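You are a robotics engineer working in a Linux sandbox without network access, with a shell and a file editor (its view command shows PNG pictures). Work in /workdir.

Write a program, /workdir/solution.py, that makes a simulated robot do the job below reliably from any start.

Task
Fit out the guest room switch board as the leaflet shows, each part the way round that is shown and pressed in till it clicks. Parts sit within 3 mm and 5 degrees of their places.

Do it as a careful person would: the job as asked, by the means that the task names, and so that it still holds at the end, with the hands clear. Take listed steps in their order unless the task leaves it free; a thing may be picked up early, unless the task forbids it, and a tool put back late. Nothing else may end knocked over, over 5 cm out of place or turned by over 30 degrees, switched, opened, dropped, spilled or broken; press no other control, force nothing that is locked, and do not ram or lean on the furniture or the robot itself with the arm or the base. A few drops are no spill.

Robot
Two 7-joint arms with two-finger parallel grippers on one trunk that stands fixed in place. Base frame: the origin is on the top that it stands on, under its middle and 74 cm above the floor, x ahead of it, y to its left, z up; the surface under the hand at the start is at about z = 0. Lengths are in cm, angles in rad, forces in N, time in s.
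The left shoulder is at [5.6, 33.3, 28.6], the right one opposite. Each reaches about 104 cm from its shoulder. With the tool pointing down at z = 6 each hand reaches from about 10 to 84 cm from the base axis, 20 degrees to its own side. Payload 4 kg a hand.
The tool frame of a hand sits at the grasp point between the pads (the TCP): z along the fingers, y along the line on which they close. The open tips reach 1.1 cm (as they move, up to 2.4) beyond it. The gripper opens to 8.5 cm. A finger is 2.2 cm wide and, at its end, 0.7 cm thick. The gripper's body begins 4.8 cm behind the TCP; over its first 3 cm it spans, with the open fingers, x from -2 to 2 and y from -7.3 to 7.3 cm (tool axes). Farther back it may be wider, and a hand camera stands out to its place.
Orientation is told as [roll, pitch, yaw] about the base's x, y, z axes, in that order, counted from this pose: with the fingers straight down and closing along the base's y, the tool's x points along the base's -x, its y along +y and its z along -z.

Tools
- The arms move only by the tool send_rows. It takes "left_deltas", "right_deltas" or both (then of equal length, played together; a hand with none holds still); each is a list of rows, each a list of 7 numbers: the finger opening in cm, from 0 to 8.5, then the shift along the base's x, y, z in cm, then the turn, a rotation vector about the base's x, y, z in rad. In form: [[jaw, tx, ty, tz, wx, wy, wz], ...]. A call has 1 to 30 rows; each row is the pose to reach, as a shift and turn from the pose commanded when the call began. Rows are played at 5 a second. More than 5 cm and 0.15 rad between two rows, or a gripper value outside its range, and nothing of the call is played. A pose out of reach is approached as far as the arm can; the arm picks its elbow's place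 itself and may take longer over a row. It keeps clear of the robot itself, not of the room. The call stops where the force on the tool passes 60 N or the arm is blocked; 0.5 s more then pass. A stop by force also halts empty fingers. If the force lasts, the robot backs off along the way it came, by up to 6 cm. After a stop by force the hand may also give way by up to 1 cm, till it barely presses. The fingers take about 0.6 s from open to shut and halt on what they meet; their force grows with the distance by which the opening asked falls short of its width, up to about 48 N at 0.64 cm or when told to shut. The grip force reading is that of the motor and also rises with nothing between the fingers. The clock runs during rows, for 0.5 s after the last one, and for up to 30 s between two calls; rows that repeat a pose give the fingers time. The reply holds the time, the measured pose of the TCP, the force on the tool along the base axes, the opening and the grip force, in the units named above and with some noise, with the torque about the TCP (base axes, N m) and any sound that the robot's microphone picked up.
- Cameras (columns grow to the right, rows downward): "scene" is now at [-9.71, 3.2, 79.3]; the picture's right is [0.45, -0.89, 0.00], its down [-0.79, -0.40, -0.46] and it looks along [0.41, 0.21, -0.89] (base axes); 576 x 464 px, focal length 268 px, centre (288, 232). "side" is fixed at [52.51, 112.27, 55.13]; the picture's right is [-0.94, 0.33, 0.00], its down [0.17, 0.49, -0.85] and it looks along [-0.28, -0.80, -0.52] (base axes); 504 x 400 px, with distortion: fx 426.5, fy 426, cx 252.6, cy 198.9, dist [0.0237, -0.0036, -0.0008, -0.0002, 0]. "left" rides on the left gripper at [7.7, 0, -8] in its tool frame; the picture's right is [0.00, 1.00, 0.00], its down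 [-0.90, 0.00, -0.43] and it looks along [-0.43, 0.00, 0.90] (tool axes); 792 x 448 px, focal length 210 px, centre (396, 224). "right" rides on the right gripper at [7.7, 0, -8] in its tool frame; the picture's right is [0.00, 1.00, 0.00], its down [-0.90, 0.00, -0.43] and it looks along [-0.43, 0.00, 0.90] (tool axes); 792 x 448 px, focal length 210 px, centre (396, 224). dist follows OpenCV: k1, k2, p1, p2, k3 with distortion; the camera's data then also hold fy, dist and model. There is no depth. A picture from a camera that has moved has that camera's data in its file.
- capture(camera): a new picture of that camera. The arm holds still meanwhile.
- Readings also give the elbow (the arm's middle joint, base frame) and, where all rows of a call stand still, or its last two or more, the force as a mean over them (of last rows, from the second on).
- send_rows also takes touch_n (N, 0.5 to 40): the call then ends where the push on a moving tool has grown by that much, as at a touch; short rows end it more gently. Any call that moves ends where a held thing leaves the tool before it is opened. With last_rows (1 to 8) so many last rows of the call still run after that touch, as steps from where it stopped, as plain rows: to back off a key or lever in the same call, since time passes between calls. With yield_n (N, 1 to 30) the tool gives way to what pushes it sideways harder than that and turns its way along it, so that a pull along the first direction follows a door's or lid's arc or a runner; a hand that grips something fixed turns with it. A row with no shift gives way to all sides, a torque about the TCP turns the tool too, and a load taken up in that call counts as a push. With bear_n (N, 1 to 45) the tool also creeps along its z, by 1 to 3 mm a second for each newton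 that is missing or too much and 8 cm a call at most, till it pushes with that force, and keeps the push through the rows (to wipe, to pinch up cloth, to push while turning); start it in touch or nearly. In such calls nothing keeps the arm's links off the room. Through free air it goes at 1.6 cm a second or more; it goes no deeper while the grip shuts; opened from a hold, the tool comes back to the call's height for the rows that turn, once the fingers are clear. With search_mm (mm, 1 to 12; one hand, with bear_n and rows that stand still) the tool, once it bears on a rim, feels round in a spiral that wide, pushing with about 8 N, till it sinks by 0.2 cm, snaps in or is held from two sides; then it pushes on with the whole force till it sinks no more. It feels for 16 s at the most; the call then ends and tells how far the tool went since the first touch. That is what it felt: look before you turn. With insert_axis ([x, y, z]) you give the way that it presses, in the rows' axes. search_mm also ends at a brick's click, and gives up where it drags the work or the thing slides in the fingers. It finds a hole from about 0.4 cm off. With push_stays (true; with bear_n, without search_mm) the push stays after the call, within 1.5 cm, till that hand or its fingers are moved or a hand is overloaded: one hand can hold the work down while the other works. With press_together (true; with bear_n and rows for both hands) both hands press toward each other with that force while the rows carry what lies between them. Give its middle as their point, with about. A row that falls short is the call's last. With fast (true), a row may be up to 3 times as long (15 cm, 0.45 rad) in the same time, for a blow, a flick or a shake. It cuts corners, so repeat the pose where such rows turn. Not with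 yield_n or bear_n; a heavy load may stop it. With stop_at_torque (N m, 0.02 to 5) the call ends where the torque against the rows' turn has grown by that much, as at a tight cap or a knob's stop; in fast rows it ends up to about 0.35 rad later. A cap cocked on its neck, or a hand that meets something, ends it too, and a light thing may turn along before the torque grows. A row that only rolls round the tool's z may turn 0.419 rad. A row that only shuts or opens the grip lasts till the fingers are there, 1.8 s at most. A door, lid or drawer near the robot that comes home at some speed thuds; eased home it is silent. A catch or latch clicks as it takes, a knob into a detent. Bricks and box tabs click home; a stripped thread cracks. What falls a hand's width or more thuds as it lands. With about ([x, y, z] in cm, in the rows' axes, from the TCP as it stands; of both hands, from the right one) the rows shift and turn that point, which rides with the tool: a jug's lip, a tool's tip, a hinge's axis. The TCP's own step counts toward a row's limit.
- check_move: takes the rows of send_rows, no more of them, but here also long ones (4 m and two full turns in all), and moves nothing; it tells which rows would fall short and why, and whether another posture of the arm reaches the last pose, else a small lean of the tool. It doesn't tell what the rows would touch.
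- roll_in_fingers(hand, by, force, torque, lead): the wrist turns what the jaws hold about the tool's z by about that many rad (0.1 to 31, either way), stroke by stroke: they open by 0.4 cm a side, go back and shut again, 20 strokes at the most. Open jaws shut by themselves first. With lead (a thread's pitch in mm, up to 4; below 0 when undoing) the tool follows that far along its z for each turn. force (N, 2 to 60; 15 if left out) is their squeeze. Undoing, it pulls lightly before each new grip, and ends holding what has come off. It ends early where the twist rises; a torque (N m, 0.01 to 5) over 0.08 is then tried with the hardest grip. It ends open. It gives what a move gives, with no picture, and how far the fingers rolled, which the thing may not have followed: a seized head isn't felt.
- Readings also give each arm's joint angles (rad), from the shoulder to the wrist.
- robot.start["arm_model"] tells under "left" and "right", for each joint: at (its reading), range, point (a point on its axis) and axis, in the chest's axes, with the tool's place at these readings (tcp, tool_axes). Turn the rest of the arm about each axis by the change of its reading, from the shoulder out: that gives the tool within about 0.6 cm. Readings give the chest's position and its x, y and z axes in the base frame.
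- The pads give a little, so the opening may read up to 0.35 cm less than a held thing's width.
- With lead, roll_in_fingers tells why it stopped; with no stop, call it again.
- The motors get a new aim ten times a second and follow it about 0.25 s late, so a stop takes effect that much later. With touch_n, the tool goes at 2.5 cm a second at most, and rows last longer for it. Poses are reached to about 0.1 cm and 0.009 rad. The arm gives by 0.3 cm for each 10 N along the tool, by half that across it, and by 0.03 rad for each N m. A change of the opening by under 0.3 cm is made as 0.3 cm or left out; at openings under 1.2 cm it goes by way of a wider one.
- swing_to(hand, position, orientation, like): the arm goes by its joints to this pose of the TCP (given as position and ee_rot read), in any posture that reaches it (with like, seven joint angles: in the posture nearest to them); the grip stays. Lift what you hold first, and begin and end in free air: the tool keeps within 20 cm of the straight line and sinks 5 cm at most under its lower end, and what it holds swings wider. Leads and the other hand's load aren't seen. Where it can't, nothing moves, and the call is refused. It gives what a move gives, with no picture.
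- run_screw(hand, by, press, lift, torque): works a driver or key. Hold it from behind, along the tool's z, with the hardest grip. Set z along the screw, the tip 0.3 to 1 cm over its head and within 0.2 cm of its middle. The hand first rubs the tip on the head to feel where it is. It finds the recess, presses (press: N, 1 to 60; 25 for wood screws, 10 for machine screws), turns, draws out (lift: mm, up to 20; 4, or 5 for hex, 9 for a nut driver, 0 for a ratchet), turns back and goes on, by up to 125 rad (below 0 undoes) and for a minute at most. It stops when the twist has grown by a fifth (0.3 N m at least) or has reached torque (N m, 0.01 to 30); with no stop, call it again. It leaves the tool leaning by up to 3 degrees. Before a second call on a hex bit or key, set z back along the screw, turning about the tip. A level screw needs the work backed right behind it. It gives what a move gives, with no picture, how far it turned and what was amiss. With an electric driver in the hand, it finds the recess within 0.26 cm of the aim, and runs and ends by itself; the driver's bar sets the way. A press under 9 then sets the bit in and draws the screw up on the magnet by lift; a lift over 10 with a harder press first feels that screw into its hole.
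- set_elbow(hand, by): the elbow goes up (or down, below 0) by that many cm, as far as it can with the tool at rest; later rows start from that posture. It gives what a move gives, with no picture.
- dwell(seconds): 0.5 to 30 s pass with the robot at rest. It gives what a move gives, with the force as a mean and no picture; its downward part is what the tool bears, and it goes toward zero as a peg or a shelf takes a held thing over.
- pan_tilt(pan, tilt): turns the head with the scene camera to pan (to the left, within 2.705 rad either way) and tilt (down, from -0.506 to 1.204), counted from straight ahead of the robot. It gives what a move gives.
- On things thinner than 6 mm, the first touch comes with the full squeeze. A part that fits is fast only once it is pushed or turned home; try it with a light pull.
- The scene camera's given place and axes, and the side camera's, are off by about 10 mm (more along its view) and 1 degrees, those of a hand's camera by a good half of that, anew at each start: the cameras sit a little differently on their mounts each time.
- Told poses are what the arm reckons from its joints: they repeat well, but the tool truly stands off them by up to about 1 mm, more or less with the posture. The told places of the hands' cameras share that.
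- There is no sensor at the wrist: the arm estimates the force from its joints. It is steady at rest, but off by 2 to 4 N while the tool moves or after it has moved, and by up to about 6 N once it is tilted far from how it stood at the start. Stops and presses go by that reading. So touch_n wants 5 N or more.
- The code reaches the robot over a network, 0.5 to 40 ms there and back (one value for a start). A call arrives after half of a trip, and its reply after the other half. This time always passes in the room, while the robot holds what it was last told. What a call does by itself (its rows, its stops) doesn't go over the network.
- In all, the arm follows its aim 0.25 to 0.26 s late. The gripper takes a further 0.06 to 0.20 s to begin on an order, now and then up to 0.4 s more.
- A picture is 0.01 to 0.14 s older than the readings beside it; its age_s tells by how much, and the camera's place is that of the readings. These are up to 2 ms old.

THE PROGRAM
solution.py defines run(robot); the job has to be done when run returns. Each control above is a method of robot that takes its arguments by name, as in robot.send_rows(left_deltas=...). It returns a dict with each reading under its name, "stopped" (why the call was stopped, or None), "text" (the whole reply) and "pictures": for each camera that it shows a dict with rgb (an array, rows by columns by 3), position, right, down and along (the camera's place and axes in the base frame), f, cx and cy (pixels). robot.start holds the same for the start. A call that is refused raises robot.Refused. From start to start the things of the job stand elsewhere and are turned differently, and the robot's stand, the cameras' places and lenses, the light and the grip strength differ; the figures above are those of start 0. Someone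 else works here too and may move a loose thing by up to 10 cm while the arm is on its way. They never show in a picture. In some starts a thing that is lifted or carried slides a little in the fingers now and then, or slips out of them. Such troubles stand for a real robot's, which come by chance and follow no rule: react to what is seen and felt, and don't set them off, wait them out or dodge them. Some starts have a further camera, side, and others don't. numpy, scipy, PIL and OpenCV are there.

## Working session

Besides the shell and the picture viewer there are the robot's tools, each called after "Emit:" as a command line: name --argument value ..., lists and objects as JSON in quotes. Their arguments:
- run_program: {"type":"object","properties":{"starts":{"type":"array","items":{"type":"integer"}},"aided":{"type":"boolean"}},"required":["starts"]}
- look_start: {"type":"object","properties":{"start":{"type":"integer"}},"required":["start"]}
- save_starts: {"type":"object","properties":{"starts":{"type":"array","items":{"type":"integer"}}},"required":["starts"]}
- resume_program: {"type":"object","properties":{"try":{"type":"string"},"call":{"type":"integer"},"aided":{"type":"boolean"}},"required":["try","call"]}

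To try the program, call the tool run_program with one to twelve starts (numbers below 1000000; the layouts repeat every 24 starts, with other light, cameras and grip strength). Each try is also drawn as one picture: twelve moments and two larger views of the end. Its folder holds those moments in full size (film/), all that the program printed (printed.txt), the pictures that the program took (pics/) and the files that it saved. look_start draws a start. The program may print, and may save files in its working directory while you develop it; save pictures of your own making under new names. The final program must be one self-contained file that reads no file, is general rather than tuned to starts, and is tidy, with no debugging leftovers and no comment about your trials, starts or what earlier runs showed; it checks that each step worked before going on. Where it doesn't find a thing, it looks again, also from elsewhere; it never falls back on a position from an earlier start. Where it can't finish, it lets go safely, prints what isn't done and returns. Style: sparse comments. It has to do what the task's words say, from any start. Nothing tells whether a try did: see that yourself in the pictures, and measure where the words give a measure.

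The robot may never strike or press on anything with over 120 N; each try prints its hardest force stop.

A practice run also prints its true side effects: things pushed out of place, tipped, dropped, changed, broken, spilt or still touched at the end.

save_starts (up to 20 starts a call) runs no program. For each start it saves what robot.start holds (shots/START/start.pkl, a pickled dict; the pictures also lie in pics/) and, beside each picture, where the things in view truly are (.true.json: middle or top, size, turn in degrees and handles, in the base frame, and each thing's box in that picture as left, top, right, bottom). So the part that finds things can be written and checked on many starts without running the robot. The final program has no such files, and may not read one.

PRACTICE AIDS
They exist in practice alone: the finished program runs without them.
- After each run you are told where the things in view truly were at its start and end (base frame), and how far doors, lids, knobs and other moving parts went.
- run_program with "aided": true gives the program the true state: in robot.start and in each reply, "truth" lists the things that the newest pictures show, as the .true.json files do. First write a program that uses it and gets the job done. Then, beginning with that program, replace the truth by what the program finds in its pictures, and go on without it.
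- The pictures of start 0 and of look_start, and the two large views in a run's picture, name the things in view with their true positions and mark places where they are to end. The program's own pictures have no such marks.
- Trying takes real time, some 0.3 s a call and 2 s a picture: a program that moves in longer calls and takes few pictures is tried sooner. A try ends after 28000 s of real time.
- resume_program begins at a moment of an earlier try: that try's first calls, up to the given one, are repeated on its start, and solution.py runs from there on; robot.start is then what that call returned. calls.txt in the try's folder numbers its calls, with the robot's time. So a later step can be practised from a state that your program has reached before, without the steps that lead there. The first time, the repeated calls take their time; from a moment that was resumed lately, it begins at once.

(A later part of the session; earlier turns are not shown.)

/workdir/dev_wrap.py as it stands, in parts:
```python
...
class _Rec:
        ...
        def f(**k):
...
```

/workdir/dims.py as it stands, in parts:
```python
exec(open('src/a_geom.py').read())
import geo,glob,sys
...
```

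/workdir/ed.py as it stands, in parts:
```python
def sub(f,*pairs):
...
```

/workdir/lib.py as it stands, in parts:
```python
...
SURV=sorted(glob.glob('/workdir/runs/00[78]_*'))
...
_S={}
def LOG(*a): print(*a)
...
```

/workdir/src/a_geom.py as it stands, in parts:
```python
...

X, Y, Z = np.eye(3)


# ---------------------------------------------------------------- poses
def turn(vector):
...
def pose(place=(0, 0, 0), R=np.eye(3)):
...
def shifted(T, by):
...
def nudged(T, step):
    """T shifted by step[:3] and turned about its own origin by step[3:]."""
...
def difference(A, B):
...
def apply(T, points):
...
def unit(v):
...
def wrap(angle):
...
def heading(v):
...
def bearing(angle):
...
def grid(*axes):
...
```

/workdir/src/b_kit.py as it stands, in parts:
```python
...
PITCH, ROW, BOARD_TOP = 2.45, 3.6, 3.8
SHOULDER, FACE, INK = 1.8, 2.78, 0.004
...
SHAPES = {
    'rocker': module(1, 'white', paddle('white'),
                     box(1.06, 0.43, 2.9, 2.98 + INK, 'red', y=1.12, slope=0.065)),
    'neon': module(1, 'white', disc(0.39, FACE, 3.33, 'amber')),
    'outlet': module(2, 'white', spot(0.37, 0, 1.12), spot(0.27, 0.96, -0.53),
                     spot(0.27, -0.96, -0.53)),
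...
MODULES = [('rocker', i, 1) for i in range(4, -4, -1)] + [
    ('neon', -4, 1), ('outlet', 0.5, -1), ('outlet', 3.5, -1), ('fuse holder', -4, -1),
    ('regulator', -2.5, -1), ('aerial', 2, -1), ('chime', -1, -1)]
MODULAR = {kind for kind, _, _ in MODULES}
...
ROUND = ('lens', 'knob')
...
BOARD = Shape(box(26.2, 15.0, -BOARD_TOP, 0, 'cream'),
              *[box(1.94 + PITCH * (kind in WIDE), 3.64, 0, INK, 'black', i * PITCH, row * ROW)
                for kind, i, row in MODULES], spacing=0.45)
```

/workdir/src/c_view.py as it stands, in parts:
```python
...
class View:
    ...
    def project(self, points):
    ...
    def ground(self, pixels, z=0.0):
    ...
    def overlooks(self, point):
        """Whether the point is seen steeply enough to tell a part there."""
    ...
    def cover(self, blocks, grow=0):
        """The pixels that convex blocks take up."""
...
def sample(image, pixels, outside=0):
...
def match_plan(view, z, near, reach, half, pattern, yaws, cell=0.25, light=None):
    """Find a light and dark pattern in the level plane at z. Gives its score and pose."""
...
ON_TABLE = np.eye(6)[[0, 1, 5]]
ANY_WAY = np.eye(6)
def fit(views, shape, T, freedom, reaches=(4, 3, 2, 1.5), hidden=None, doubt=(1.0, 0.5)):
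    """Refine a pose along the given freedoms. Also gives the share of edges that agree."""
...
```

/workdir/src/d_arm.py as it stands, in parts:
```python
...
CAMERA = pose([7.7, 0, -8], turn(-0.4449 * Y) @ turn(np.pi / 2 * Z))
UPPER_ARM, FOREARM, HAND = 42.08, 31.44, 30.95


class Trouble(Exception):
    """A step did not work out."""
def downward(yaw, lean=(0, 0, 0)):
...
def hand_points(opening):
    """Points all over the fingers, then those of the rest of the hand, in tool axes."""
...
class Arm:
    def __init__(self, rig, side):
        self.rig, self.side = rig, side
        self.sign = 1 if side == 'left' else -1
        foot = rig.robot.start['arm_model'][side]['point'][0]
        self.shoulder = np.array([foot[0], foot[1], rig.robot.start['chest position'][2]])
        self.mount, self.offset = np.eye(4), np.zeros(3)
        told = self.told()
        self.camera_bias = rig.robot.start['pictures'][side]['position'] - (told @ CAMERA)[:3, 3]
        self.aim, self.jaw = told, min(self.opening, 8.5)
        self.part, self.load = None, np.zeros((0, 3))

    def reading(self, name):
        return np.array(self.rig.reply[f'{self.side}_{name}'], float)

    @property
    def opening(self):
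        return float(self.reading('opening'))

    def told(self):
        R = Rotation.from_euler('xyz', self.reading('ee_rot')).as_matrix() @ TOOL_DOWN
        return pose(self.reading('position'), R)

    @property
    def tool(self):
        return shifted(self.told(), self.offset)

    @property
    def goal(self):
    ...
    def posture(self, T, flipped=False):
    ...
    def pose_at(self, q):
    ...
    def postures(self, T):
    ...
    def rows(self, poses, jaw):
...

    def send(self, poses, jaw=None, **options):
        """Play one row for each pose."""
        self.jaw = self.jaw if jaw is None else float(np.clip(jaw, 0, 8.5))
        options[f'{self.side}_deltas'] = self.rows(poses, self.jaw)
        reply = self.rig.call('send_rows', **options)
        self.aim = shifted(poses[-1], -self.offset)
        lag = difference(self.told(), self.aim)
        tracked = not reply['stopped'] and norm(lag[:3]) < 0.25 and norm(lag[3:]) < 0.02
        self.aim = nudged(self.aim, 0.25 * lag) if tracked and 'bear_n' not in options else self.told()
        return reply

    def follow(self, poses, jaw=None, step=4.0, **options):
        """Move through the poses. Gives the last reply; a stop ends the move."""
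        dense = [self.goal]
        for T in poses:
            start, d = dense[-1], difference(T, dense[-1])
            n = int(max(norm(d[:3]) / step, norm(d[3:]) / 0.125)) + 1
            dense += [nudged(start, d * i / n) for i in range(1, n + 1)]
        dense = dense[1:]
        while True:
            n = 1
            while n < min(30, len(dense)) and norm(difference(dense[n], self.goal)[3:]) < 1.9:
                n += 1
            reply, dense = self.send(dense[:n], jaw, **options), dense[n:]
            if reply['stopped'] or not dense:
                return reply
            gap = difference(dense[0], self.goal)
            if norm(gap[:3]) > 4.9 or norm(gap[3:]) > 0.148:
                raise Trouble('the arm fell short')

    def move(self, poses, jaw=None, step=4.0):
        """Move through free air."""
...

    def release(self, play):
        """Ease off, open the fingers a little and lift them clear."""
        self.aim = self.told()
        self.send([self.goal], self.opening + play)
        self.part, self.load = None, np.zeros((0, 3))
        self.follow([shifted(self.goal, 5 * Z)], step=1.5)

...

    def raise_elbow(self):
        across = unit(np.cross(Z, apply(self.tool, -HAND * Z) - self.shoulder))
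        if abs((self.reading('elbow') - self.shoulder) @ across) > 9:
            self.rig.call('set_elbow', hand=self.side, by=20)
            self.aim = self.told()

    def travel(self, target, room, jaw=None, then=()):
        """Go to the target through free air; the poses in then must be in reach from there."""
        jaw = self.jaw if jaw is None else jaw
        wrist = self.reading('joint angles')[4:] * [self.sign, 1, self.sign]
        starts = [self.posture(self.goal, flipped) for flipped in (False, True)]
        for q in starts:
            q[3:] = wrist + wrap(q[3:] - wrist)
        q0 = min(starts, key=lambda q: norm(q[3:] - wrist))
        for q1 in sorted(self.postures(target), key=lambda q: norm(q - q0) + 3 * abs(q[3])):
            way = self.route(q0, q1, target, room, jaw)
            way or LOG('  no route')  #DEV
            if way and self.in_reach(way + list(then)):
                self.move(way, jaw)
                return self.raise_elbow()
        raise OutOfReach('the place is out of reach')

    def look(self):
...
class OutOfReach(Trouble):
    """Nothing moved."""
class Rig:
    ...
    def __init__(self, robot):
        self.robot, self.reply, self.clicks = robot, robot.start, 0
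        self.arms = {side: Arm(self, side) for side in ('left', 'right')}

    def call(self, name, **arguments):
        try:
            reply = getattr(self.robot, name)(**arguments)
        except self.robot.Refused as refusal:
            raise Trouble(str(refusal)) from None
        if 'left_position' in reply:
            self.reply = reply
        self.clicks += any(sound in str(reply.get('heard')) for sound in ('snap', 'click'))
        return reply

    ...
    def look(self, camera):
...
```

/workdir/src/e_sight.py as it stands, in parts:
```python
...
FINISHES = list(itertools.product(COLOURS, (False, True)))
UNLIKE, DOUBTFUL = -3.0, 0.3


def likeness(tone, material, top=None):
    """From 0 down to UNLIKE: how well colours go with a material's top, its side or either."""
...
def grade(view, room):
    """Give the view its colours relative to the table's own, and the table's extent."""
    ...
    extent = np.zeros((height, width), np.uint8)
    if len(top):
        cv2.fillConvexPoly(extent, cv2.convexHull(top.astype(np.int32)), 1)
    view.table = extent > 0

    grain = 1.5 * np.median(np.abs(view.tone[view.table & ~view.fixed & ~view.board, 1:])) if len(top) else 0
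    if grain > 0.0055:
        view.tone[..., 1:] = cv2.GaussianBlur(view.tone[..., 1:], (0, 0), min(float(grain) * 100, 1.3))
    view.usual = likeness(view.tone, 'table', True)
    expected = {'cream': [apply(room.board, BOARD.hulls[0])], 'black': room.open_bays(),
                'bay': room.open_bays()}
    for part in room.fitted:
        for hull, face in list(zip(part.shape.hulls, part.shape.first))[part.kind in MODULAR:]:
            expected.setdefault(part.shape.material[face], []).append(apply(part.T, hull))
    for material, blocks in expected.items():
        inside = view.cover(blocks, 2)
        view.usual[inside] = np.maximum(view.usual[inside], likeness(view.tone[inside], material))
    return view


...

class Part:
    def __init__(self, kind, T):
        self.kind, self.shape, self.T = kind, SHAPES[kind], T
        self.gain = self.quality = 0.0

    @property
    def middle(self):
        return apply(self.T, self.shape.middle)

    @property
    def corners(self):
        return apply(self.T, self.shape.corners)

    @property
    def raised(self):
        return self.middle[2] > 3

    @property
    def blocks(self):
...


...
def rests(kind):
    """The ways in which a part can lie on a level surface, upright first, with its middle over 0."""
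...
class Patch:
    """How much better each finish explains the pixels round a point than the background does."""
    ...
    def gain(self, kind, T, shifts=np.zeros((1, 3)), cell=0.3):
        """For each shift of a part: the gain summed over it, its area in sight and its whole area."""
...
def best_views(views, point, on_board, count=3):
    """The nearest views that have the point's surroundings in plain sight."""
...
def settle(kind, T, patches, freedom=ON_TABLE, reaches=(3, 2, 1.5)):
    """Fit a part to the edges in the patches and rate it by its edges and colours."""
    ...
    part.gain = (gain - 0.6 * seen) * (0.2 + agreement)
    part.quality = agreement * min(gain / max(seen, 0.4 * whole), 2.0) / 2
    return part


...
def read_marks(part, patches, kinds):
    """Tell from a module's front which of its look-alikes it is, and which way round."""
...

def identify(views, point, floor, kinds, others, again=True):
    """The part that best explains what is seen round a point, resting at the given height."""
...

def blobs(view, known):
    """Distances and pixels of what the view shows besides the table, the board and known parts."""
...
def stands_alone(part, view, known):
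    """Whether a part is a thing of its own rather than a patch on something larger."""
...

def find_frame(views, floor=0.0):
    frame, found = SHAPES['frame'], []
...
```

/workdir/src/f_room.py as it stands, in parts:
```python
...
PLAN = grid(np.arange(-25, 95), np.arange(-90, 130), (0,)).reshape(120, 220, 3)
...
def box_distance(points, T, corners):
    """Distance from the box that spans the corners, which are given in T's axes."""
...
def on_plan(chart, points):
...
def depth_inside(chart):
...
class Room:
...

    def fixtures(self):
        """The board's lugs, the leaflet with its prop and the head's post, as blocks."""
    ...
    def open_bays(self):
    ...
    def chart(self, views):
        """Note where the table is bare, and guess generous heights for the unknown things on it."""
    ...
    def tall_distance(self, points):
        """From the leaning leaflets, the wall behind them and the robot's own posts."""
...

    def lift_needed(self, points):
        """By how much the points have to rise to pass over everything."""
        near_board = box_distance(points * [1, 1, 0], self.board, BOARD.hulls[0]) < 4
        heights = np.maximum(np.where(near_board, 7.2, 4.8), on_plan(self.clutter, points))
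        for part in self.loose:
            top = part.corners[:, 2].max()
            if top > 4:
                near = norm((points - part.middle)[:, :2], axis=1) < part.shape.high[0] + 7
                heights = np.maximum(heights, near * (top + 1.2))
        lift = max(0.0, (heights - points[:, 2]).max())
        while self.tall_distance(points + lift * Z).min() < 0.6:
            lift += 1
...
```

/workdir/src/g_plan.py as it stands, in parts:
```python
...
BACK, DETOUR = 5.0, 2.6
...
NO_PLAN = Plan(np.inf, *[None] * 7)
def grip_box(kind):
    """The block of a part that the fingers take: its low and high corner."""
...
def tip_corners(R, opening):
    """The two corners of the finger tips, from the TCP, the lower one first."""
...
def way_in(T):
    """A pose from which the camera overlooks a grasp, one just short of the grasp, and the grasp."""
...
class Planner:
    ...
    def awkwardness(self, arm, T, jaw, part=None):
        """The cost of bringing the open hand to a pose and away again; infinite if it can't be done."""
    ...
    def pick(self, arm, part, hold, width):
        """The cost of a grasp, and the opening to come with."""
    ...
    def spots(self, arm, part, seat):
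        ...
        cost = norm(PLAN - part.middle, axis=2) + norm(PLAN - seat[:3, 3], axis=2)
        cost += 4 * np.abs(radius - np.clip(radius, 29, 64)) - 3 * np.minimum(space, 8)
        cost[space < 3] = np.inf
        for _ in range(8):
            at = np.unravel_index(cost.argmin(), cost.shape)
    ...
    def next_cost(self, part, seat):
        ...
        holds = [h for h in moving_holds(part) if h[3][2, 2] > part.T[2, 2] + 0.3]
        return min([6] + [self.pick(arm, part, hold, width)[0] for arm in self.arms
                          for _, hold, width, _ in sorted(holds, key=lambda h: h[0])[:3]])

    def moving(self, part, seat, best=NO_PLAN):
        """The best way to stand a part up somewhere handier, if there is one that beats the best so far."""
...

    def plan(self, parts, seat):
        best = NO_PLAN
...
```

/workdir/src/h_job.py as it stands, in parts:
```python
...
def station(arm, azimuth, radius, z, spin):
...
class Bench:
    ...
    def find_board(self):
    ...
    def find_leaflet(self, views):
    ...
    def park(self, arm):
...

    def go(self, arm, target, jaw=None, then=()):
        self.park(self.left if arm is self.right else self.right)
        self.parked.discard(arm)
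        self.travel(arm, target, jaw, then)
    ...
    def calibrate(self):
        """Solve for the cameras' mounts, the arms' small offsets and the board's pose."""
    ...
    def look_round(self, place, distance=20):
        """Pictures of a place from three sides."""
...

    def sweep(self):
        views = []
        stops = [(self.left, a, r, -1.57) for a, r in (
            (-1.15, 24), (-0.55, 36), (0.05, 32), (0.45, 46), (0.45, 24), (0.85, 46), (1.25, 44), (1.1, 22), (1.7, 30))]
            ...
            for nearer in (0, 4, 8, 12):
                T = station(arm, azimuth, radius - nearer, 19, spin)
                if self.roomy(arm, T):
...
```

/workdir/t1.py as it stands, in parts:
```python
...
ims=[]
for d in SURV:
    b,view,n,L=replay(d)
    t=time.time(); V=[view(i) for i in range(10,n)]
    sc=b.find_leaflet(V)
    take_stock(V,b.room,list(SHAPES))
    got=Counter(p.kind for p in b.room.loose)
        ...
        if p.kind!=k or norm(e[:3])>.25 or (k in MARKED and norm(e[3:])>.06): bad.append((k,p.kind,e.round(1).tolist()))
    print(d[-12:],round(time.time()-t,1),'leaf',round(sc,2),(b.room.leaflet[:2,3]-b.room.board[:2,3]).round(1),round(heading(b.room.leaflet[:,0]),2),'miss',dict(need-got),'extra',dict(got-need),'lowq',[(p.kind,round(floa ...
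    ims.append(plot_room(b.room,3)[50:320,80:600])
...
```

View /workdir/v/a.png

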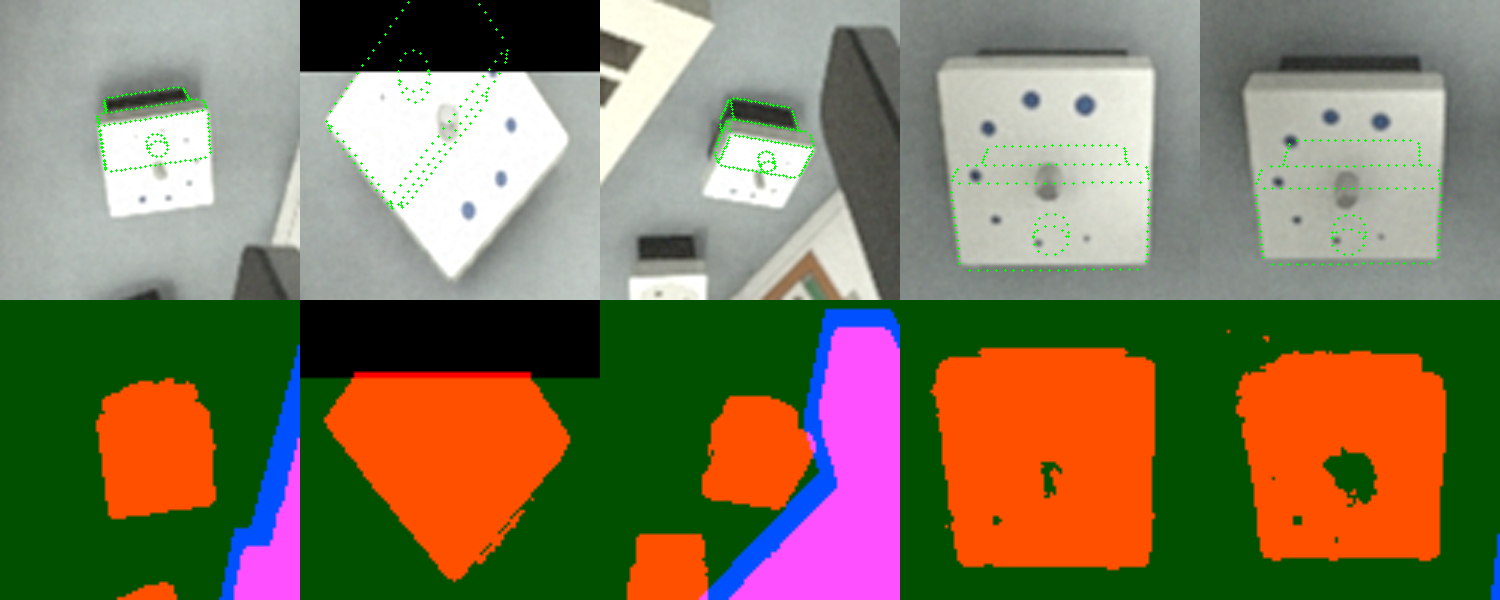

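```bash
cd /workdir && cp -r src /tmp/src_011 && python3 - <<'E'
from ed import sub
s=open('src/d_arm.py').read()
a=s.index("    def send(self"); b=s.index("    def follow(self")
s=s[:a]+'''    def send(self, poses, jaw=None, pressing=False, **options):
        """Play one row for each pose."""
        self.jaw = self.jaw if jaw is None else float(np.clip(jaw, 0, 8.5))
        options[f'{self.side}_deltas'] = self.rows(poses, self.jaw)
        reply = self.rig.call('send_rows', **options)
        self.aim = shifted(poses[-1], -self.offset)
        lag = difference(self.told(), self.aim)
        if reply['stopped'] or not pressing and (norm(lag[:3]) > 0.25 or norm(lag[3:]) > 0.02):
            self.aim = self.told()
        elif not pressing:
            self.aim = nudged(self.aim, 0.25 * lag)
        return reply

'''+s[b:]
a=s.index("    def release(self"); b=s.index("    def raise_elbow(self")
s=s[:a]+'''    def take(self, part, held):
        self.part, self.held = part, held
        points = apply(held, part.shape.samples[::3, :3])
        self.load = points - SAG * norm(points, axis=1, keepdims=True) * self.tool[2, :3]

    def ease_off(self):
        lag = difference(self.tool, self.goal)
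        if norm(lag[:3]) > 0.15:
            self.send([shifted(self.goal, 0.9 * lag[:3])], pressing=True)

    def release(self, play):
        """Open the fingers a little and lift them clear."""
        self.ease_off()
        if play:
            self.send([self.goal], self.opening + play, pressing=True)
        self.part, self.load = None, np.zeros((0, 3))
        self.follow([shifted(self.goal, 5 * Z)], step=1.5)

    def route(self, stops, target, room, points):
        """Up, through the postures above everything in the room, and down to the target."""
        way = [self.goal] + [self.pose_at(q) for a, b in zip(stops, stops[1:])
                             for q in np.linspace(a, b, max(int(np.abs(b - a).max() / 0.18), 3) + 1)[1:]]
        way[-1] = target
        heights = np.array([T[2, 3] for T in way])
        swept = np.array([apply(T, points) for T in way])
        needed = heights + room.lift_needed(swept)
        needed[1:-1] = np.maximum.reduce([needed[:-2] - 1, needed[1:-1], needed[2:] - 1])
        lifts = np.maximum(needed, np.linspace(heights[0], heights[-1], len(way))) - heights
        gaps = room.tall_distance(swept + lifts[:, None, None] * Z).min(1)
        if lifts.max() < 22 and gaps.min() > min(0.6, gaps[0] - 0.1, gaps[-1] - 0.1):
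            return [shifted(T, lift * Z) for T, lift in zip(way, lifts)] + [target]

    def detours(self, q0, ends, target):
        """Ways round that stop at two postures, the short ones first."""
        found = []
        for q1 in ends * (300 // max(len(ends), 1)):
            stops = [q0]
            for shares in np.sort(RANDOM.uniform(-0.5, 1.5, (2, 3)).clip(0, 1), 0):
                q = q0 + (q1 - q0) * shares[[0, 0, 0, 1, 1, 2]]
                T = shifted(self.pose_at(q), RANDOM.normal(0, 6, 3))
                T[2, 3] = max(self.goal[2, 3], target[2, 3]) + RANDOM.uniform(0, 4)
                stops += sorted(self.postures(T), key=lambda p: norm(p - q))[:1]
            found.append(stops + [q1])
        return sorted(found, key=lambda stops: norm(np.diff(stops, axis=0) * [3, 3, 3, 1, 1, 1], axis=1).sum())

    def routes(self, target, room, jaw):
        points = np.vstack([*hand_points(round(max(jaw, self.opening), 1)), self.load])
        wrist = self.reading('joint angles')[4:] * [self.sign, 1, self.sign]
        starts = [self.posture(self.goal, flipped) for flipped in (False, True)]
        for q in starts:
            q[3:] = wrist + wrap(q[3:] - wrist)
        q0 = min(starts, key=lambda q: norm(q[3:] - wrist))
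        ends = sorted(self.postures(target), key=lambda q: norm(q - q0) + 3 * abs(q[3]))
        yield from filter(None, (self.route([q0, q1], target, room, points) for q1 in ends))
        LOG('  detour')  #DEV
        yield from filter(None, (self.route(stops, target, room, points) for stops in self.detours(q0, ends, target)))

    def in_reach(self, way, then):
        poses = way[:-1:len(way) // 28 + 1] + [way[-1], *then]
        reply = self.rig.call('check_move', **{f'{self.side}_deltas': self.rows(poses, self.jaw)})
        return 'fall short' not in reply['text']

'''+s[b:]
a=s.index("        wrist = self.reading('joint angles')[4:]",s.index("def travel")); b=s.index("        raise OutOfReach('the place")
s=s[:a]+'''        for way in itertools.islice(self.routes(target, room, jaw), 8):
            if self.in_reach(way, then):
                self.move(way, jaw)
                return self.raise_elbow()
'''+s[b:]
open('src/d_arm.py','w').write(s)
sub('d_arm.py',"UPPER_ARM, FOREARM, HAND = 42.08, 31.44, 30.95\n","UPPER_ARM, FOREARM, HAND = 42.08, 31.44, 30.95\nSAG = 0.12\n",
"        self.part, self.load = None, np.zeros((0, 3))\n\n    def reading","        self.part, self.held, self.load = None, None, np.zeros((0, 3))\n\n    def reading",
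"    def told(self):","""    @property
    def force(self):
        return self.reading('ft_force')[2]

    def told(self):""",
"self.robot, self.reply, self.clicks = robot, robot.start, 0","self.robot, self.reply, self.clicks, self.pops = robot, robot.start, 0, 0",
"""        self.clicks += any(sound in str(reply.get('heard')) for sound in ('snap', 'click'))
""","""        heard = str(reply.get('heard'))
        self.clicks += 'snap' in heard or 'click' in heard
        self.pops += 'pop' in heard
""")
sub('a_geom.py',"X, Y, Z = np.eye(3)\n","X, Y, Z = np.eye(3)\nRANDOM = np.random.default_rng(0)\n")
s=open('src/f_room.py').read()
s=s[:s.index("    def lift_needed")]+'''    def lift_needed(self, points):
        """By how much each set of points has to rise to pass over everything."""
        x, y, _ = np.moveaxis(apply(inv(self.leaflet), points), -1, 0)
        heights = np.maximum(on_plan(self.clutter, points), (y < 22) * (2.3 + 1.78 * x)).clip(4.8)
        tall = [(self.board, BOARD.hulls[0], 7.2)] + [
            (np.eye(4), p.corners * [1, 1, 0], p.corners[:, 2].max() + 1.2) for p in self.loose]
        for T, corners, height in tall:
            if height > 5:
                heights = np.maximum(heights, height * (box_distance(points * [1, 1, 0], T, corners) < 4))
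        return (heights - points[..., 2]).max(-1).clip(0)
'''
open('src/f_room.py','w').write(s)

sub('g_plan.py',
"- 3 * np.minimum(space, 8)\n","- 3 * np.minimum(space, 8)\n        cost -= 3 * np.minimum(room.tall_distance(PLAN + 12 * Z), 13)\n",
'''        return min([6] + [self.pick(arm, part, hold, width)[0] for arm in self.arms
                          for _, hold, width, _ in sorted(holds, key=lambda h: h[0])[:3]])
''','''        return DETOUR + min([8] + [1 + cost + self.pick(arm, part, hold, width)[0] for arm in self.arms
                                   for cost, hold, width, _ in sorted(holds, key=lambda h: h[0])[:3]])
''',
"    def plan(self, parts, seat):",'''    def pressing(self, arm, part, point, jaw, yaws):
        """The cost and the pose with which the finger tips bear on a point of a part."""
        best = (np.inf, None)
        for pitch, yaw in grid(np.radians(sorted(range(-42, 43, 7), key=abs)), yaws):
            if 4 * pitch ** 2 < best[0]:
                R = downward(yaw) @ turn(Y * pitch)
                lower, upper = tip_corners(R, jaw)
                T = part.T @ pose(point - (lower if pitch else (lower + upper) / 2), R)
                cost = 4 * pitch ** 2 + self.awkwardness(arm, shifted(T, 0.4 * Z), jaw, part)
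                best = min(best, (cost + 0.02 * norm(difference(T, arm.goal)[3:]), T), key=lambda option: option[0])
        return best

    def plan(self, parts, seat):''')

s=open('src/e_sight.py').read()
a=s.index("def identify("); b=s.index("def blobs(")
s=s[:a]+'''def best_shift(patches, kind, T, shifts):
    merit = sum(gain - 0.6 * seen for gain, seen, _ in (p.gain(kind, T, shifts) for p in patches))
    return Guess(merit.max(), kind, shifted(T, shifts[merit.argmax()]))


def best_guesses(guesses, count=1):
    return sorted(guesses, key=lambda guess: -guess.merit)[:count]


def identify(views, point, kinds, others, again=True):
    """The part, lying flat on the table, that best explains what is seen round a point."""
    patches = [Patch(v, point, others, False) for v in best_views(views, point, False)]
    if not patches:
        return None
    shifts = grid(np.arange(-1.6, 1.7, 0.4), np.arange(-1.6, 1.7, 0.4), (0,))
    guesses = []
    for kind in sorted(set(kinds) - {'frame'}):
        for rest in rests(kind):
            count = 24 if abs(rest[2, 2]) < 0.99 else 1 if kind in ROUND else 12
            poses = [pose(point * [1, 1, 0], turn(Z * np.pi / 12 * i)) @ rest for i in range(count)]
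            guesses += best_guesses(best_shift(patches, kind, T, shifts) for T in poses)
    guesses = best_guesses(guesses, 6)
    parts = [settle(kind, T, patches) for merit, kind, T in guesses if merit > max(0.5, 0.6 * guesses[0].merit)]
    if not parts:
        return None
    part = max(parts, key=lambda p: p.gain * (1.05 if p.T[2, 2] > 0.99 else 1))
    if again and norm((part.middle - point)[:2]) > 1.0:
        return identify(views, part.middle, kinds, others, False)
    return settle(*read_marks(part, patches, kinds), patches)


def find_tumbled(views, point, kind, others):
    """A part that lies anyhow near a point, on or against other things."""
    patches = [Patch(v, point, others, True) for v in best_views(views, point, True)]
    if len(patches) < 2:
        return None
    centred = pose(-SHAPES[kind].middle)
    coarse = grid(np.arange(-1.8, 1.9, 0.6), np.arange(-1.8, 1.9, 0.6), (-0.8, 0, 0.8))
    turns = [np.eye(3), *Rotation.from_quat(RANDOM.normal(size=(900, 4))).as_matrix()]
    parts = []
    for guess in best_guesses((best_shift(patches, kind, pose(point, R) @ centred, coarse) for R in turns), 10):
        for spread in np.geomspace(0.25, 0.04, 80):
            T = nudged(guess.T @ inv(centred), np.r_[0, 0, 0, RANDOM.normal(0, spread, 3)]) @ centred
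            guess, = best_guesses([guess, best_shift(patches, kind, T, grid(*[(-1.5, 0, 1.5)] * 3) * spread)])
        parts.append(settle(kind, guess.T, patches, ANY_WAY, (4, 3, 2, 1.5)))
    return settle(*read_marks(max(parts, key=lambda p: p.gain), patches, [kind]), patches, ANY_WAY)


'''+s[b:]
s=s[:s.index("def find_frame(")]+'''def find_frame(views):
    """The frame, flat on the table or else lying across something."""
    frame, found = SHAPES['frame'], []
    for view in views:
        wood = (likeness(view.tone, 'wood') > -1.5) & (view.table | view.board) & ~view.fixed
        points = view.ground(np.argwhere(wood)[:, ::-1], 0.6)
        points = points[norm(points - view.eye, axis=1) < 55]
        if len(points) > 800:
            found.append((len(points), len(found), view, wood, view.project(np.median(points, 0))))
    found = [f[2:] for f in sorted(found, reverse=True)[:4]]
    views, off_wood = [f[0] for f in found], [depth_inside(~wood) for _, wood, _ in found]
    ring = grid((-12.1, 12.1), (-6.7, 6.7), (0.6,))[[0, 1, 3, 2]]
    ring = np.linspace(ring, np.roll(ring, 1, 0), 15)

    def misfit(step, T):
        pixels = [v.project(apply(nudged(T, step), ring)) for v in views]
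        return np.ravel([sample(far, p) * (1 - sample(v.fixed, p, 1)) for v, far, p in zip(views, off_wood, pixels)])

    best = Part('frame', None)
    for floor, (view, wood, pixel) in itertools.product((0, 5.5, 3), found):
        if floor and best.quality > 0.55:
            break
        _, T = match_plan(view, floor + 0.6, view.ground(pixel, floor + 0.6), 15, (15, 9.5), frame_pattern,
                          np.arange(0, np.pi, np.pi / 60), 0.5, wood)
        T = shifted(T, -0.6 * Z)
        if floor:
            scale = np.repeat([1, 0.08], 3)
            steps = least_squares(lambda x: misfit((x - 1) * scale, T), np.ones(6), diff_step=0.15, loss='soft_l1')
            T = nudged(T, (steps.x - 1) * scale)
        T, agreement = fit(views, frame, T, ANY_WAY if floor else ON_TABLE, (8, 6, 4, 3, 2, 1.5), doubt=(3, 0.5))
        if agreement > best.quality + 0.1 * bool(floor):
            best.T, best.quality = T, agreement
    return best if best.quality > 0.35 else None


def confirm_parts(views, room):
    """Refine the known parts that the pictures show, and strike off those that are gone."""
    for part in [p for p in room.loose if p.kind != 'frame']:
        near = [v for v in best_views(views, part.middle, part.raised) if v.overlooks(part.middle)]
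        others = [p for p in room.loose if p is not part]
        patches = [Patch(v, part.middle, others, part.raised) for v in near]
        patches = [p for p in patches if np.divide(*p.gain(part.kind, part.T)[1:]) > 0.6]
        if patches:
            again = settle(part.kind, part.T, patches)
            if again.quality < DOUBTFUL:
                room.loose.remove(part)
            elif again.quality > 0.8 * part.quality or norm(difference(again.T, part.T)) > 0.4:
                part.T, part.quality = again.T, again.quality


def unexplained(views, room, heights):
    """Points at the given heights where the pictures show something unknown, each with its picture."""
    tried, count = [], -1
    while count < len(room.loose):
        count = len(room.loose)
        seeds = [(distance, i, pixel) for i, v in enumerate(views) for distance, pixel in blobs(v, room.loose)]
        for (_, i, pixel), height in itertools.product(sorted(seeds, key=lambda seed: seed[0]), heights):
            point = views[i].ground(pixel, height)
            beside = box_distance(point * [1, 1, 0], room.board, BOARD.hulls[0])
            borne = beside < 1.5 if height > BOARD_TOP else beside > 0.2
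            taken = views[i].cover([b for p in room.loose[count:] for b in p.blocks], 3)[int(pixel[1]), int(pixel[0])]
            if borne and not taken and room.ours(point) and all(norm(point - p) > 0.9 for p in tried):
                tried.append(point)
                yield views[i], point


def take_stock(views, room, wanted, lost=None):
    """Bring the list of loose parts up to date with new pictures. A part of the lost kind may lie anyhow."""
    for view in views:
        grade(view, room)
    confirm_parts(views, room)
    if 'frame' in wanted - room.stock():
        room.loose += filter(None, [find_frame(views)])
    for view, point in unexplained(views, room, [1.3]):
        part = identify(views, point, wanted, room.loose)
        if part and part.quality > DOUBTFUL and stands_alone(part, view, room.loose):
            if lost and part.quality < 0.6:
                leaning = find_tumbled(views, part.middle, lost, room.loose)
                part = leaning if leaning and leaning.quality > part.quality + 0.12 else part
            room.loose.append(part)
    if lost in wanted - room.stock():
        found = [find_tumbled(views, point, lost, room.loose)
                 for _, point in itertools.islice(unexplained(views, room, [BOARD_TOP + 1.5, 2]), 8)]
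        found = [part for part in found if part and part.quality > DOUBTFUL + 0.1]
        room.loose += sorted(found, key=lambda part: -part.gain)[:1]
    room.chart(views)
'''
open('src/e_sight.py','w').write(s)
sub('e_sight.py',"class Part:\n","Guess = namedtuple('Guess', 'merit kind T')\n\n\nclass Part:\n",
"    view.usual = likeness(view.tone, 'table', True)\n","    view.tone[(view.rgb.max(2) > 249) & (view.rgb.min(2) > 215)] = GLARE\n    view.usual = likeness(view.tone, 'table', True)\n",
"UNLIKE, DOUBTFUL = -3.0, 0.3\n","GLARE = (0.6, 0.06, -0.05)\nUNLIKE, DOUBTFUL = -3.0, 0.3\n",
"        inside = view.cover(blocks, 2)\n","""        inside = view.cover(blocks, 2)
        if material == 'cream':
            inside &= depth_inside(view.cover(room.open_bays())) < 3
""",
"    part.quality = agreement * min(gain / max(seen, 0.4 * whole), 2.0) / 2\n",
"    contrast = 1.3 if part.raised else 2.0\n    part.quality = agreement * min(gain / max(seen, 0.4 * whole) / contrast, 1)\n")
sub('f_room.py',"    def fixtures(self):",'''    def stock(self):
        return Counter(part.kind for part in self.loose)

    def ours(self, point):
        """Whether a point is on the board's part of the table; the other kit lies before the right arm."""
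        return point[1] > self.shoulders[1][1] + 13

    def fixtures(self):''')
sub('h_job.py','''    def sweep(self):
        views = []
''','''    def sweep(self, askew=0.0):
        """Pictures of the whole table; askew varies the points of view."""
        views = []
''',"T = station(arm, azimuth, radius - nearer, 19, spin)","T = station(arm, azimuth + 0.15 * askew, radius - nearer, 19, spin + askew)")
E
cat > src/i_fit.py <<'E'


# ---------------------------------------------------------------- the job

# How far over its seat a part stands when it has missed the way in, and from where on it is surely in.
ENTRIES = {'carrier': (0.9, 0.72), 'lens': (0.55, 0.35), 'knob': (0.85, 0.55), 'frame': (1.0, 0.6),
           **dict.fromkeys(MODULAR, (SHOULDER, 1.2))}
PROBES = [(0, 0), (0.15, 0), (-0.15, 0), (0, 0.13), (0, -0.13), (0.3, 0), (-0.3, 0),
          *grid((0.17, -0.17), (0.13, -0.13))]
LIGHT, FIRM = 12, 46


class Missing(Trouble):
    """A part is nowhere to be found."""


class Fitter(Bench):
    def __init__(self, robot):
        super().__init__(robot)
        self.steps = [(kind, pose([i * PITCH, row * ROW, -SHOULDER])) for kind, i, row in MODULES]
        for kind, host, z in (('carrier', 'fuse holder', 1.9), ('lens', 'neon', 2.8), ('knob', 'regulator', 2.8)):
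            self.steps.append((kind, shifted(dict(self.steps)[host], z * Z)))
        self.steps.append(('frame', np.eye(4)))
        self.planner, self.last_seen = None, {}

    @property
    def wanted(self):
        return Counter(kind for kind, _ in self.steps)

    def survey(self):
        self.find_board()
        self.find_leaflet(self.calibrate())
        self.planner = Planner(self.room, self.arms)
        views = self.sweep()
        self.find_leaflet(views)
        self.take_stock(views)
        LOG('stock', dict(self.wanted - self.room.stock()), dict(self.room.stock() - self.wanted))  #DEV

    def work(self):
        self.survey()
        while self.steps:
            kind, seat = self.steps[0]
            self.fit_one(kind, self.room.board @ seat)
            self.steps.pop(0)
            self.press_loosened()

    def fit_one(self, kind, seat):
        for _ in range(18):
            try:
                if self.attempt(kind, seat):
                    self.room.fitted.append(Part(kind, seat))
                    return
            except Missing:
                raise
            except Trouble as trouble:
                print(f'{kind}: {trouble}')
                LOG('TROUBLE', kind, trouble)  #DEV
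                self.let_go()
        raise Trouble(f'the {kind} could not be fitted')

    def attempt(self, kind, seat):
        """Take a part of this kind to its seat, or else a step nearer to it."""
        stock = self.room.stock()
        if not stock[kind] or kind in self.last_seen and kind in self.wanted - stock:
            self.search(kind)
        plan = self.choose(kind, seat)
        arm, part = plan.arm, plan.part
        LOG('PLAN', part.kind, arm.side, 'direct' if plan.direct else plan.goal[:2, 3], 'cost', plan.cost, 'at', part.middle, 'tilt', np.degrees(np.arccos(-np.clip([(part.T @ plan.hold)[2, 2], (plan.goal @ plan.hold)[2, 2]], -1, 1))).round(), 'jaw', plan.jaw)  #DEV
        if not self.approach(plan):
            return False
        self.grasp(plan)
        if not plan.direct:
            self.set_down(arm, plan.goal)
            return False
        clicks = self.rig.clicks
        self.insert(arm, plan.goal)
        if self.rig.clicks > clicks and self.lies_flush(arm, part) or self.press(part):
            self.room.loose.remove(part)
            return True
        self.forget(part)
        raise Trouble('it did not click home')

    # Finding parts

    def take_stock(self, views, lost=None):
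        before = list(self.room.loose)
        take_stock(views, self.room, self.wanted, lost)
        self.last_seen.update({p.kind: p.middle for p in before if p not in self.room.loose})
        for p in before: p in self.room.loose or LOG('  gone', p.kind, p.middle)  #DEV
        for p in self.room.loose: p in before or len(views) > 5 and not before or LOG('  new', p.kind, p.middle, p.T[2, :3], p.quality)  #DEV

    def forget(self, part):
        self.room.loose.remove(part)
        self.last_seen[part.kind] = part.middle

    def search(self, kind):
        """Look for a part where it was last seen, at doubtful things, on the board and then everywhere."""
        room, count = self.room, self.room.stock()[kind]
        doubtful = sorted((p for p in room.loose if p.kind in room.stock() - self.wanted), key=lambda p: p.quality)
        places = [self.last_seen.pop(kind)] if kind in self.last_seen else []
        places += [p.middle for p in doubtful[:4]] + list(apply(room.board, [-6 * X, 6 * X]))
        nooks = [self.left.shoulder * [1, 1, 0] + 12 * bearing(angle) for angle in (-1.8, -0.6, 0.6, 1.8)] + [9 * X]
        for where in places + [1.0, -1.0] + nooks:
            LOG('search', kind, where)  #DEV
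            if np.isscalar(where):
                self.take_stock(self.sweep(where), kind)
            else:
                room.loose = [p for p in room.loose if p not in doubtful or norm(p.middle - where) > 4]
                self.take_stock(self.look_round(where, 28 if kind == 'frame' else 20), kind)
            if room.stock()[kind] > count:
                return
        if not room.stock()[kind]:
            raise Missing(f'the {kind} is nowhere in sight')

    # Taking and leaving parts

    def choose(self, kind, seat):
        """A plan for a part of this kind, or for a neighbour that is in its way."""
        parts = [p for p in self.room.loose if p.kind == kind]
        plan = self.planner.plan([p for p in parts if p.raised], seat)
        plan = self.planner.plan(parts, seat) if plan is NO_PLAN else plan
        for other in sorted(self.room.loose, key=lambda p: norm(p.middle - parts[0].middle))[1:]:
            if plan is NO_PLAN and box_distance(parts[0].middle, other.T, other.shape.corners) < 5:
                plan = self.planner.moving(other, self.room.board @ dict(self.steps).get(other.kind, seat))
        if plan is NO_PLAN:
            self.forget(parts[0])
            raise Trouble('there is no way to take hold of it')
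        return plan

    def reach(self, arm, start, end, jaw=None):
        try:
            self.go(arm, start, jaw, [end])
        except OutOfReach:
            self.planner.failed.append((arm, end))
            raise

    def approach(self, plan):
        """Go near the part and see that it is still there, as it was taken to be."""
        arm, part, expected = plan.arm, plan.part, plan.part.T
        T = expected @ plan.hold
        self.reach(arm, way_in(T)[0], T, plan.jaw)
        view = arm.look()
        self.take_stock([view])
        if part not in self.room.loose:
            return False
        others = [p for p in self.room.loose if p is not part]
        if part.kind == 'frame':
            seen = Part(part.kind, part.T)
            seen.T, seen.quality = fit([view], part.shape, part.T, ON_TABLE, (6, 4, 3, 2, 1.5))
        else:
            patches = [Patch(view, part.middle, others, part.raised)]
            seen = settle(*read_marks(settle(part.kind, part.T, patches), patches, self.wanted), patches)
            rival = None if part.raised else identify([view], part.middle, self.wanted, others, False)
            if rival and rival.gain > 1.25 * seen.gain and rival.quality > seen.quality - 0.1:
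                seen = rival
        LOG('  hover', difference(seen.T, expected), 'q', seen.quality, seen.kind if seen.kind != part.kind else '')  #DEV
        if seen.quality < 0.38:
            self.planner.failed.append((arm, T))
            self.forget(part)
            return False
        if seen.kind != part.kind:
            self.room.loose = others + [seen]
            return False
        part.T, part.quality = seen.T, seen.quality
        return norm(difference(part.T, expected) * [1, 1, 1, 3, 3, 3]) < 0.6

    def grasp(self, plan):
        arm, part = plan.arm, plan.part
        T = part.T @ plan.hold
        arm.follow(way_in(T)[1:], step=1, touch_n=LIGHT)
        if norm(difference(arm.tool, T)[:3]) > 0.3:
            self.planner.failed.append((arm, T))
            raise Trouble('the fingers met something on the way down')
        arm.send([T], 0)
        if abs(arm.opening - plan.width) > 0.35:
            LOG('  opening', arm.opening, plan.width)  #DEV
            self.planner.failed.append((arm, T))
            raise Trouble('the fingers did not close on it')
        view = arm.look()
        sideways = unit(np.cross(T[:3, 1], Z))
        nominal = view.tool @ inv(plan.hold)
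        nominal = shifted(nominal, Z * (part.middle - apply(nominal, part.shape.middle))[2])
        seen, agreement = fit([view], part.shape, nominal, np.r_[sideways, 0, 0, 0][None])
        arm.take(part, inv(view.tool) @ (seen if agreement > 0.45 else nominal))
        LOG('  grasped', 'op', arm.opening - plan.width, 'off', difference(arm.held, inv(plan.hold))[:3], 'ag', agreement)  #DEV
        self.room.loose.remove(part)
        arm.move([shifted(T, 2.5 * Z)], step=1)

    def check_hold(self, arm):
        """Allow for a part that has slid in the fingers. Gives how far it has turned in them."""
        if arm.opening < 0.4:
            raise Trouble('it slipped out of the fingers')
        view, shape = arm.look(), arm.part.shape
        T = view.tool @ arm.held
        x, y, z = view.tool[:3, :3].T
        sunk = [shifted(T, -depth * Z) for depth in (0, 0.35)]
        moved = [nudged(S, np.r_[side * x, angle * y]) for S in sunk for side, angle in grid((-0.4, 0, 0.4), (-0.15, 0, 0.15))]
        best, agreement = T, fit([view], shape, T, ANY_WAY, (1.5,), doubt=(0.01, 0.003))[1]
        first = agreement  #DEV
        for guesses, freedom in ((sunk, ANY_WAY[2:3]), (moved, np.block([[x, 0 * x], [z, 0 * z], [0 * y, y]]))):
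            seen, score = max((fit([view], shape, G, freedom) for G in guesses), key=lambda result: result[1])
            if score > max(agreement + 0.17, 0.5):
                best, agreement = seen, score
        LOG('  inhand', difference(best, T), 'ag', first, agreement, score)  #DEV
        arm.held = inv(view.tool) @ best
        return norm(difference(best, T)[3:])

    def set_down(self, arm, T):
        part, tool = arm.part, T @ inv(arm.held)
        self.reach(arm, shifted(tool, 3 * Z), tool)
        self.check_hold(arm)
        tool = shifted(tool, (T - tool @ arm.held)[:3, 3])
        for _ in range(3):
            if arm.follow([shifted(tool, -0.05 * Z)], step=0.5, touch_n=8) and arm.tool[2, 3] < tool[2, 3] + 0.4:
                break
        LOG('  set down', difference(arm.tool, tool)[:3], arm.reading('ft_force'))  #DEV
        part.T = T
        self.room.loose.append(part)
        arm.release(1.2)

    def let_go(self):
        """Put back what a hand holds, note where it has lost something, and lift the hands clear."""
        for arm in self.arms:
            if arm.part and arm.opening > 0.4:
                with suppress(Trouble):
                    self.set_down(arm, arm.part.T)
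                    continue
            if arm.part and arm.opening > 0.4:
                arm.follow([shifted(arm.goal, -arm.goal[2, 3] * Z)], step=1, touch_n=8)
            if arm.part:
                place = apply(arm.tool @ arm.held, arm.part.shape.middle)
                self.last_seen[arm.part.kind] = np.r_[place[:2], 2.5]
            if arm not in self.parked:
                arm.release(1.2 if arm.jaw == 0 else 0)

    # Pressing parts home

    def push(self, homes, start, limit):
        """Press down in small steps till the click, or till the force passes limit(height over home)."""
        clicks = self.rig.clicks
        for arm, home in homes.items():
            arm.move([shifted(home, start * Z)], step=1)
        rest = {arm: arm.force for arm in homes}
        for _ in range(24 * len(homes)):
            arm = min(homes, key=lambda a: a.force - rest[a])
            force, (dx, dy, height) = arm.force - rest[arm], difference(arm.tool, homes[arm])[:3]
            _S.setdefault('tr', []).append(f'{height:.2f}/{force:.0f}')  #DEV
            if self.rig.clicks > clicks or force > limit(height) or height < -0.8 or arm.goal[2, 3] < arm.tool[2, 3] - 4.5:
                break
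            step = np.clip((limit(height) + 5 - force) / 35, 0.15, 0.45)
            if arm.send([shifted(arm.goal, [-0.6 * dx, -0.6 * dy, -step])], pressing=True)['stopped']:
                break
        height = max(arm.tool[2, 3] - home[2, 3] for arm, home in homes.items())
        LOG('  push', self.rig.clicks > clicks, *_S.pop('tr'), 'side', np.array([dx, dy]), arm.reading('ft_force')[:2])  #DEV
        for arm in homes:
            arm.ease_off()
        return height

    def insert(self, arm, seat):
        """Feel the held part into its place, push it in and let go of it."""
        part, clicks = arm.part, self.rig.clicks
        rim, inside = ENTRIES[part.kind]
        firm = LIGHT if part.kind == 'frame' else FIRM
        home = seat @ inv(arm.held)
        self.reach(arm, shifted(home, (rim + 1.7) * Z), home)
        for along, across in PROBES:
            if part.kind != 'frame' and self.check_hold(arm) > 0.1:
                self.planner.failed.append((arm, home))
                raise Trouble('it has turned in the fingers')
            home = seat @ inv(arm.held)
            home = shifted(home, along * unit(np.cross(home[:3, 1], Z)) + across * home[:3, 1])
            if part.kind == 'frame':
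                self.shake_down(arm, home, seat)
            height = self.push({arm: home}, rim + 0.5, lambda h: LIGHT if h > inside else firm)
            if arm.opening < 0.4:
                raise Trouble('it slipped out of the fingers')
            if self.rig.clicks > clicks or height < inside:
                part.T = seat
                self.room.loose.append(part)
                return arm.release(0.8)
            arm.move([shifted(home, (rim + 0.9) * Z)])
        self.planner.failed.append((arm, home))
        if part.kind in ROUND:
            upside_down = pose(2 * part.shape.middle, turn(np.pi * Y))
            part.T, arm.held = part.T @ upside_down, arm.held @ upside_down
        raise Trouble('it does not go in')

    def shake_down(self, arm, home, seat):
        """Sway the frame a little, so that its sagging far end drops over the modules."""
        outward = unit((seat - home)[:3, 3] * [1, 1, 0])
        arm.move([nudged(home, np.r_[0.2 * outward + 1.2 * Z, yaw * Z]) for yaw in (0, 0.015, 0.015, -0.015, -0.015, 0)], step=0.7)

    def lies_flush(self, arm, part):
        T, agreement = fit([arm.look()], part.shape, part.T, ANY_WAY[2:3])
        LOG('  seated', T[2, 3] - part.T[2, 3], agreement)  #DEV
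        return T[2, 3] < part.T[2, 3] + 0.35 or agreement < 0.5

    def press(self, part):
        """Press a part that is in its place with the finger tips: the frame with a hand at each end."""
        if part.kind == 'frame':
            ends = sorted(grid((-12.1, 12.1), (0,), (0.86,)), key=lambda end: -apply(part.T, end)[1])
            jaw, limit = 0, 30
            homes = {arm: self.planner.pressing(arm, part, end, jaw, (-np.pi / 2, np.pi / 2))[1]
                     for arm, end in zip(self.arms, ends)}
        else:
            jaw, limit = 2.4 if part.kind in MODULAR else 0, FIRM
            yaws = np.arange(0, 6, np.pi / 4 if part.kind in ROUND else np.pi)
            _, home, arm = min(((*self.planner.pressing(arm, part, grip_box(part.kind)[1] * Z, jaw, yaws), arm)
                                for arm in self.arms), key=lambda option: option[0])
            homes = {arm: home}
        if any(home is None for home in homes.values()):
            return False
        for arm in sorted(homes, key=lambda a: a in self.parked):
            self.go(arm, shifted(homes[arm], 3 * Z), jaw, [homes[arm]], alone=len(homes) == 1)
        clicks = self.rig.clicks
        height = self.push(homes, 1.8, lambda h: LIGHT if h > min(0.9, ENTRIES[part.kind][1] + 0.2) else limit)
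        for arm in homes:
            arm.release(0)
        return self.rig.clicks > clicks or abs(height) < 0.25

    def press_loosened(self):
        """Press home again what has been heard to pop out."""
        for part in self.room.fitted[::-1]:
            if self.rig.pops > 0:
                clicks = self.rig.clicks
                with suppress(OutOfReach):
                    self.press(part)
                self.rig.pops -= self.rig.clicks - clicks
        self.rig.pops = 0


def run(robot):
    fitter = Fitter(robot)
    try:
        fitter.work()
    except Trouble as trouble:
        print(f'Stopped: {trouble}. Not fitted: {", ".join(kind for kind, _ in fitter.steps)}.')
        with suppress(Trouble):
            fitter.let_go()
    fitter.look_round(fitter.room.board[:3, 3])  #DEV
    for arm in fitter.arms if fitter.room else ():
        with suppress(Trouble):
            fitter.park(arm)
E
python3 - <<'E'
from ed import sub
sub('h_job.py','''    def go(self, arm, target, jaw=None, then=()):
        self.park(self.left if arm is self.right else self.right)
''','''    def go(self, arm, target, jaw=None, then=(), alone=True):
        if alone:
            self.park(self.left if arm is self.right else self.right)
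''')
s=open('t1.py').read().replace("'leaf',round(sc,2),(b.room.leaflet[:2,3]-b.room.board[:2,3]).round(1),round(heading(b.room.leaflet[:,0]),2),","").replace("list(SHAPES)","need").replace("for d in SURV:","for d in SURV+['runs/011_start2']:").replace("range(10,n)","range(10,min(n,21) if '011' in d else n)")
open('t1.py','w').write(s)
E
./mk.sh; python3 t1.py 2>&1 | cut -c1-220
```

```text
/007_start15 17.1 miss {'neon': 1} extra {'rocker': 1} lowq [] [('neon', 'rocker', [-0.1, -0.1, -0.0, 0.0, 0.0, 0.0])]
/007_start22 13.0 miss {} extra {} lowq [] []
s/007_start6 14.3 miss {} extra {} lowq [] []
s/008_start1 12.6 miss {} extra {} lowq [] []
/008_start10 14.6 miss {} extra {} lowq [] [('rocker', 'rocker', [-0.3, -0.1, 0.0, 0.0, 0.0, 0.0])]
/008_start12 13.1 miss {} extra {} lowq [] []
s/008_start2 16.2 miss {'neon': 1} extra {'rocker': 1} lowq [('rocker', 0.52), ('rocker', 0.55)] [('neon', 'rocker', [-0.1, 0.2, -0.0, 0.0, 0.0, -0.0])]
/008_start20 12.7 miss {} extra {} lowq [] []
s/008_start8 12.7 miss {} extra {} lowq [] []
s/008_start9 13.5 miss {} extra {} lowq [] []
s/011_start2 15.0 miss {} extra {} lowq [] []
```

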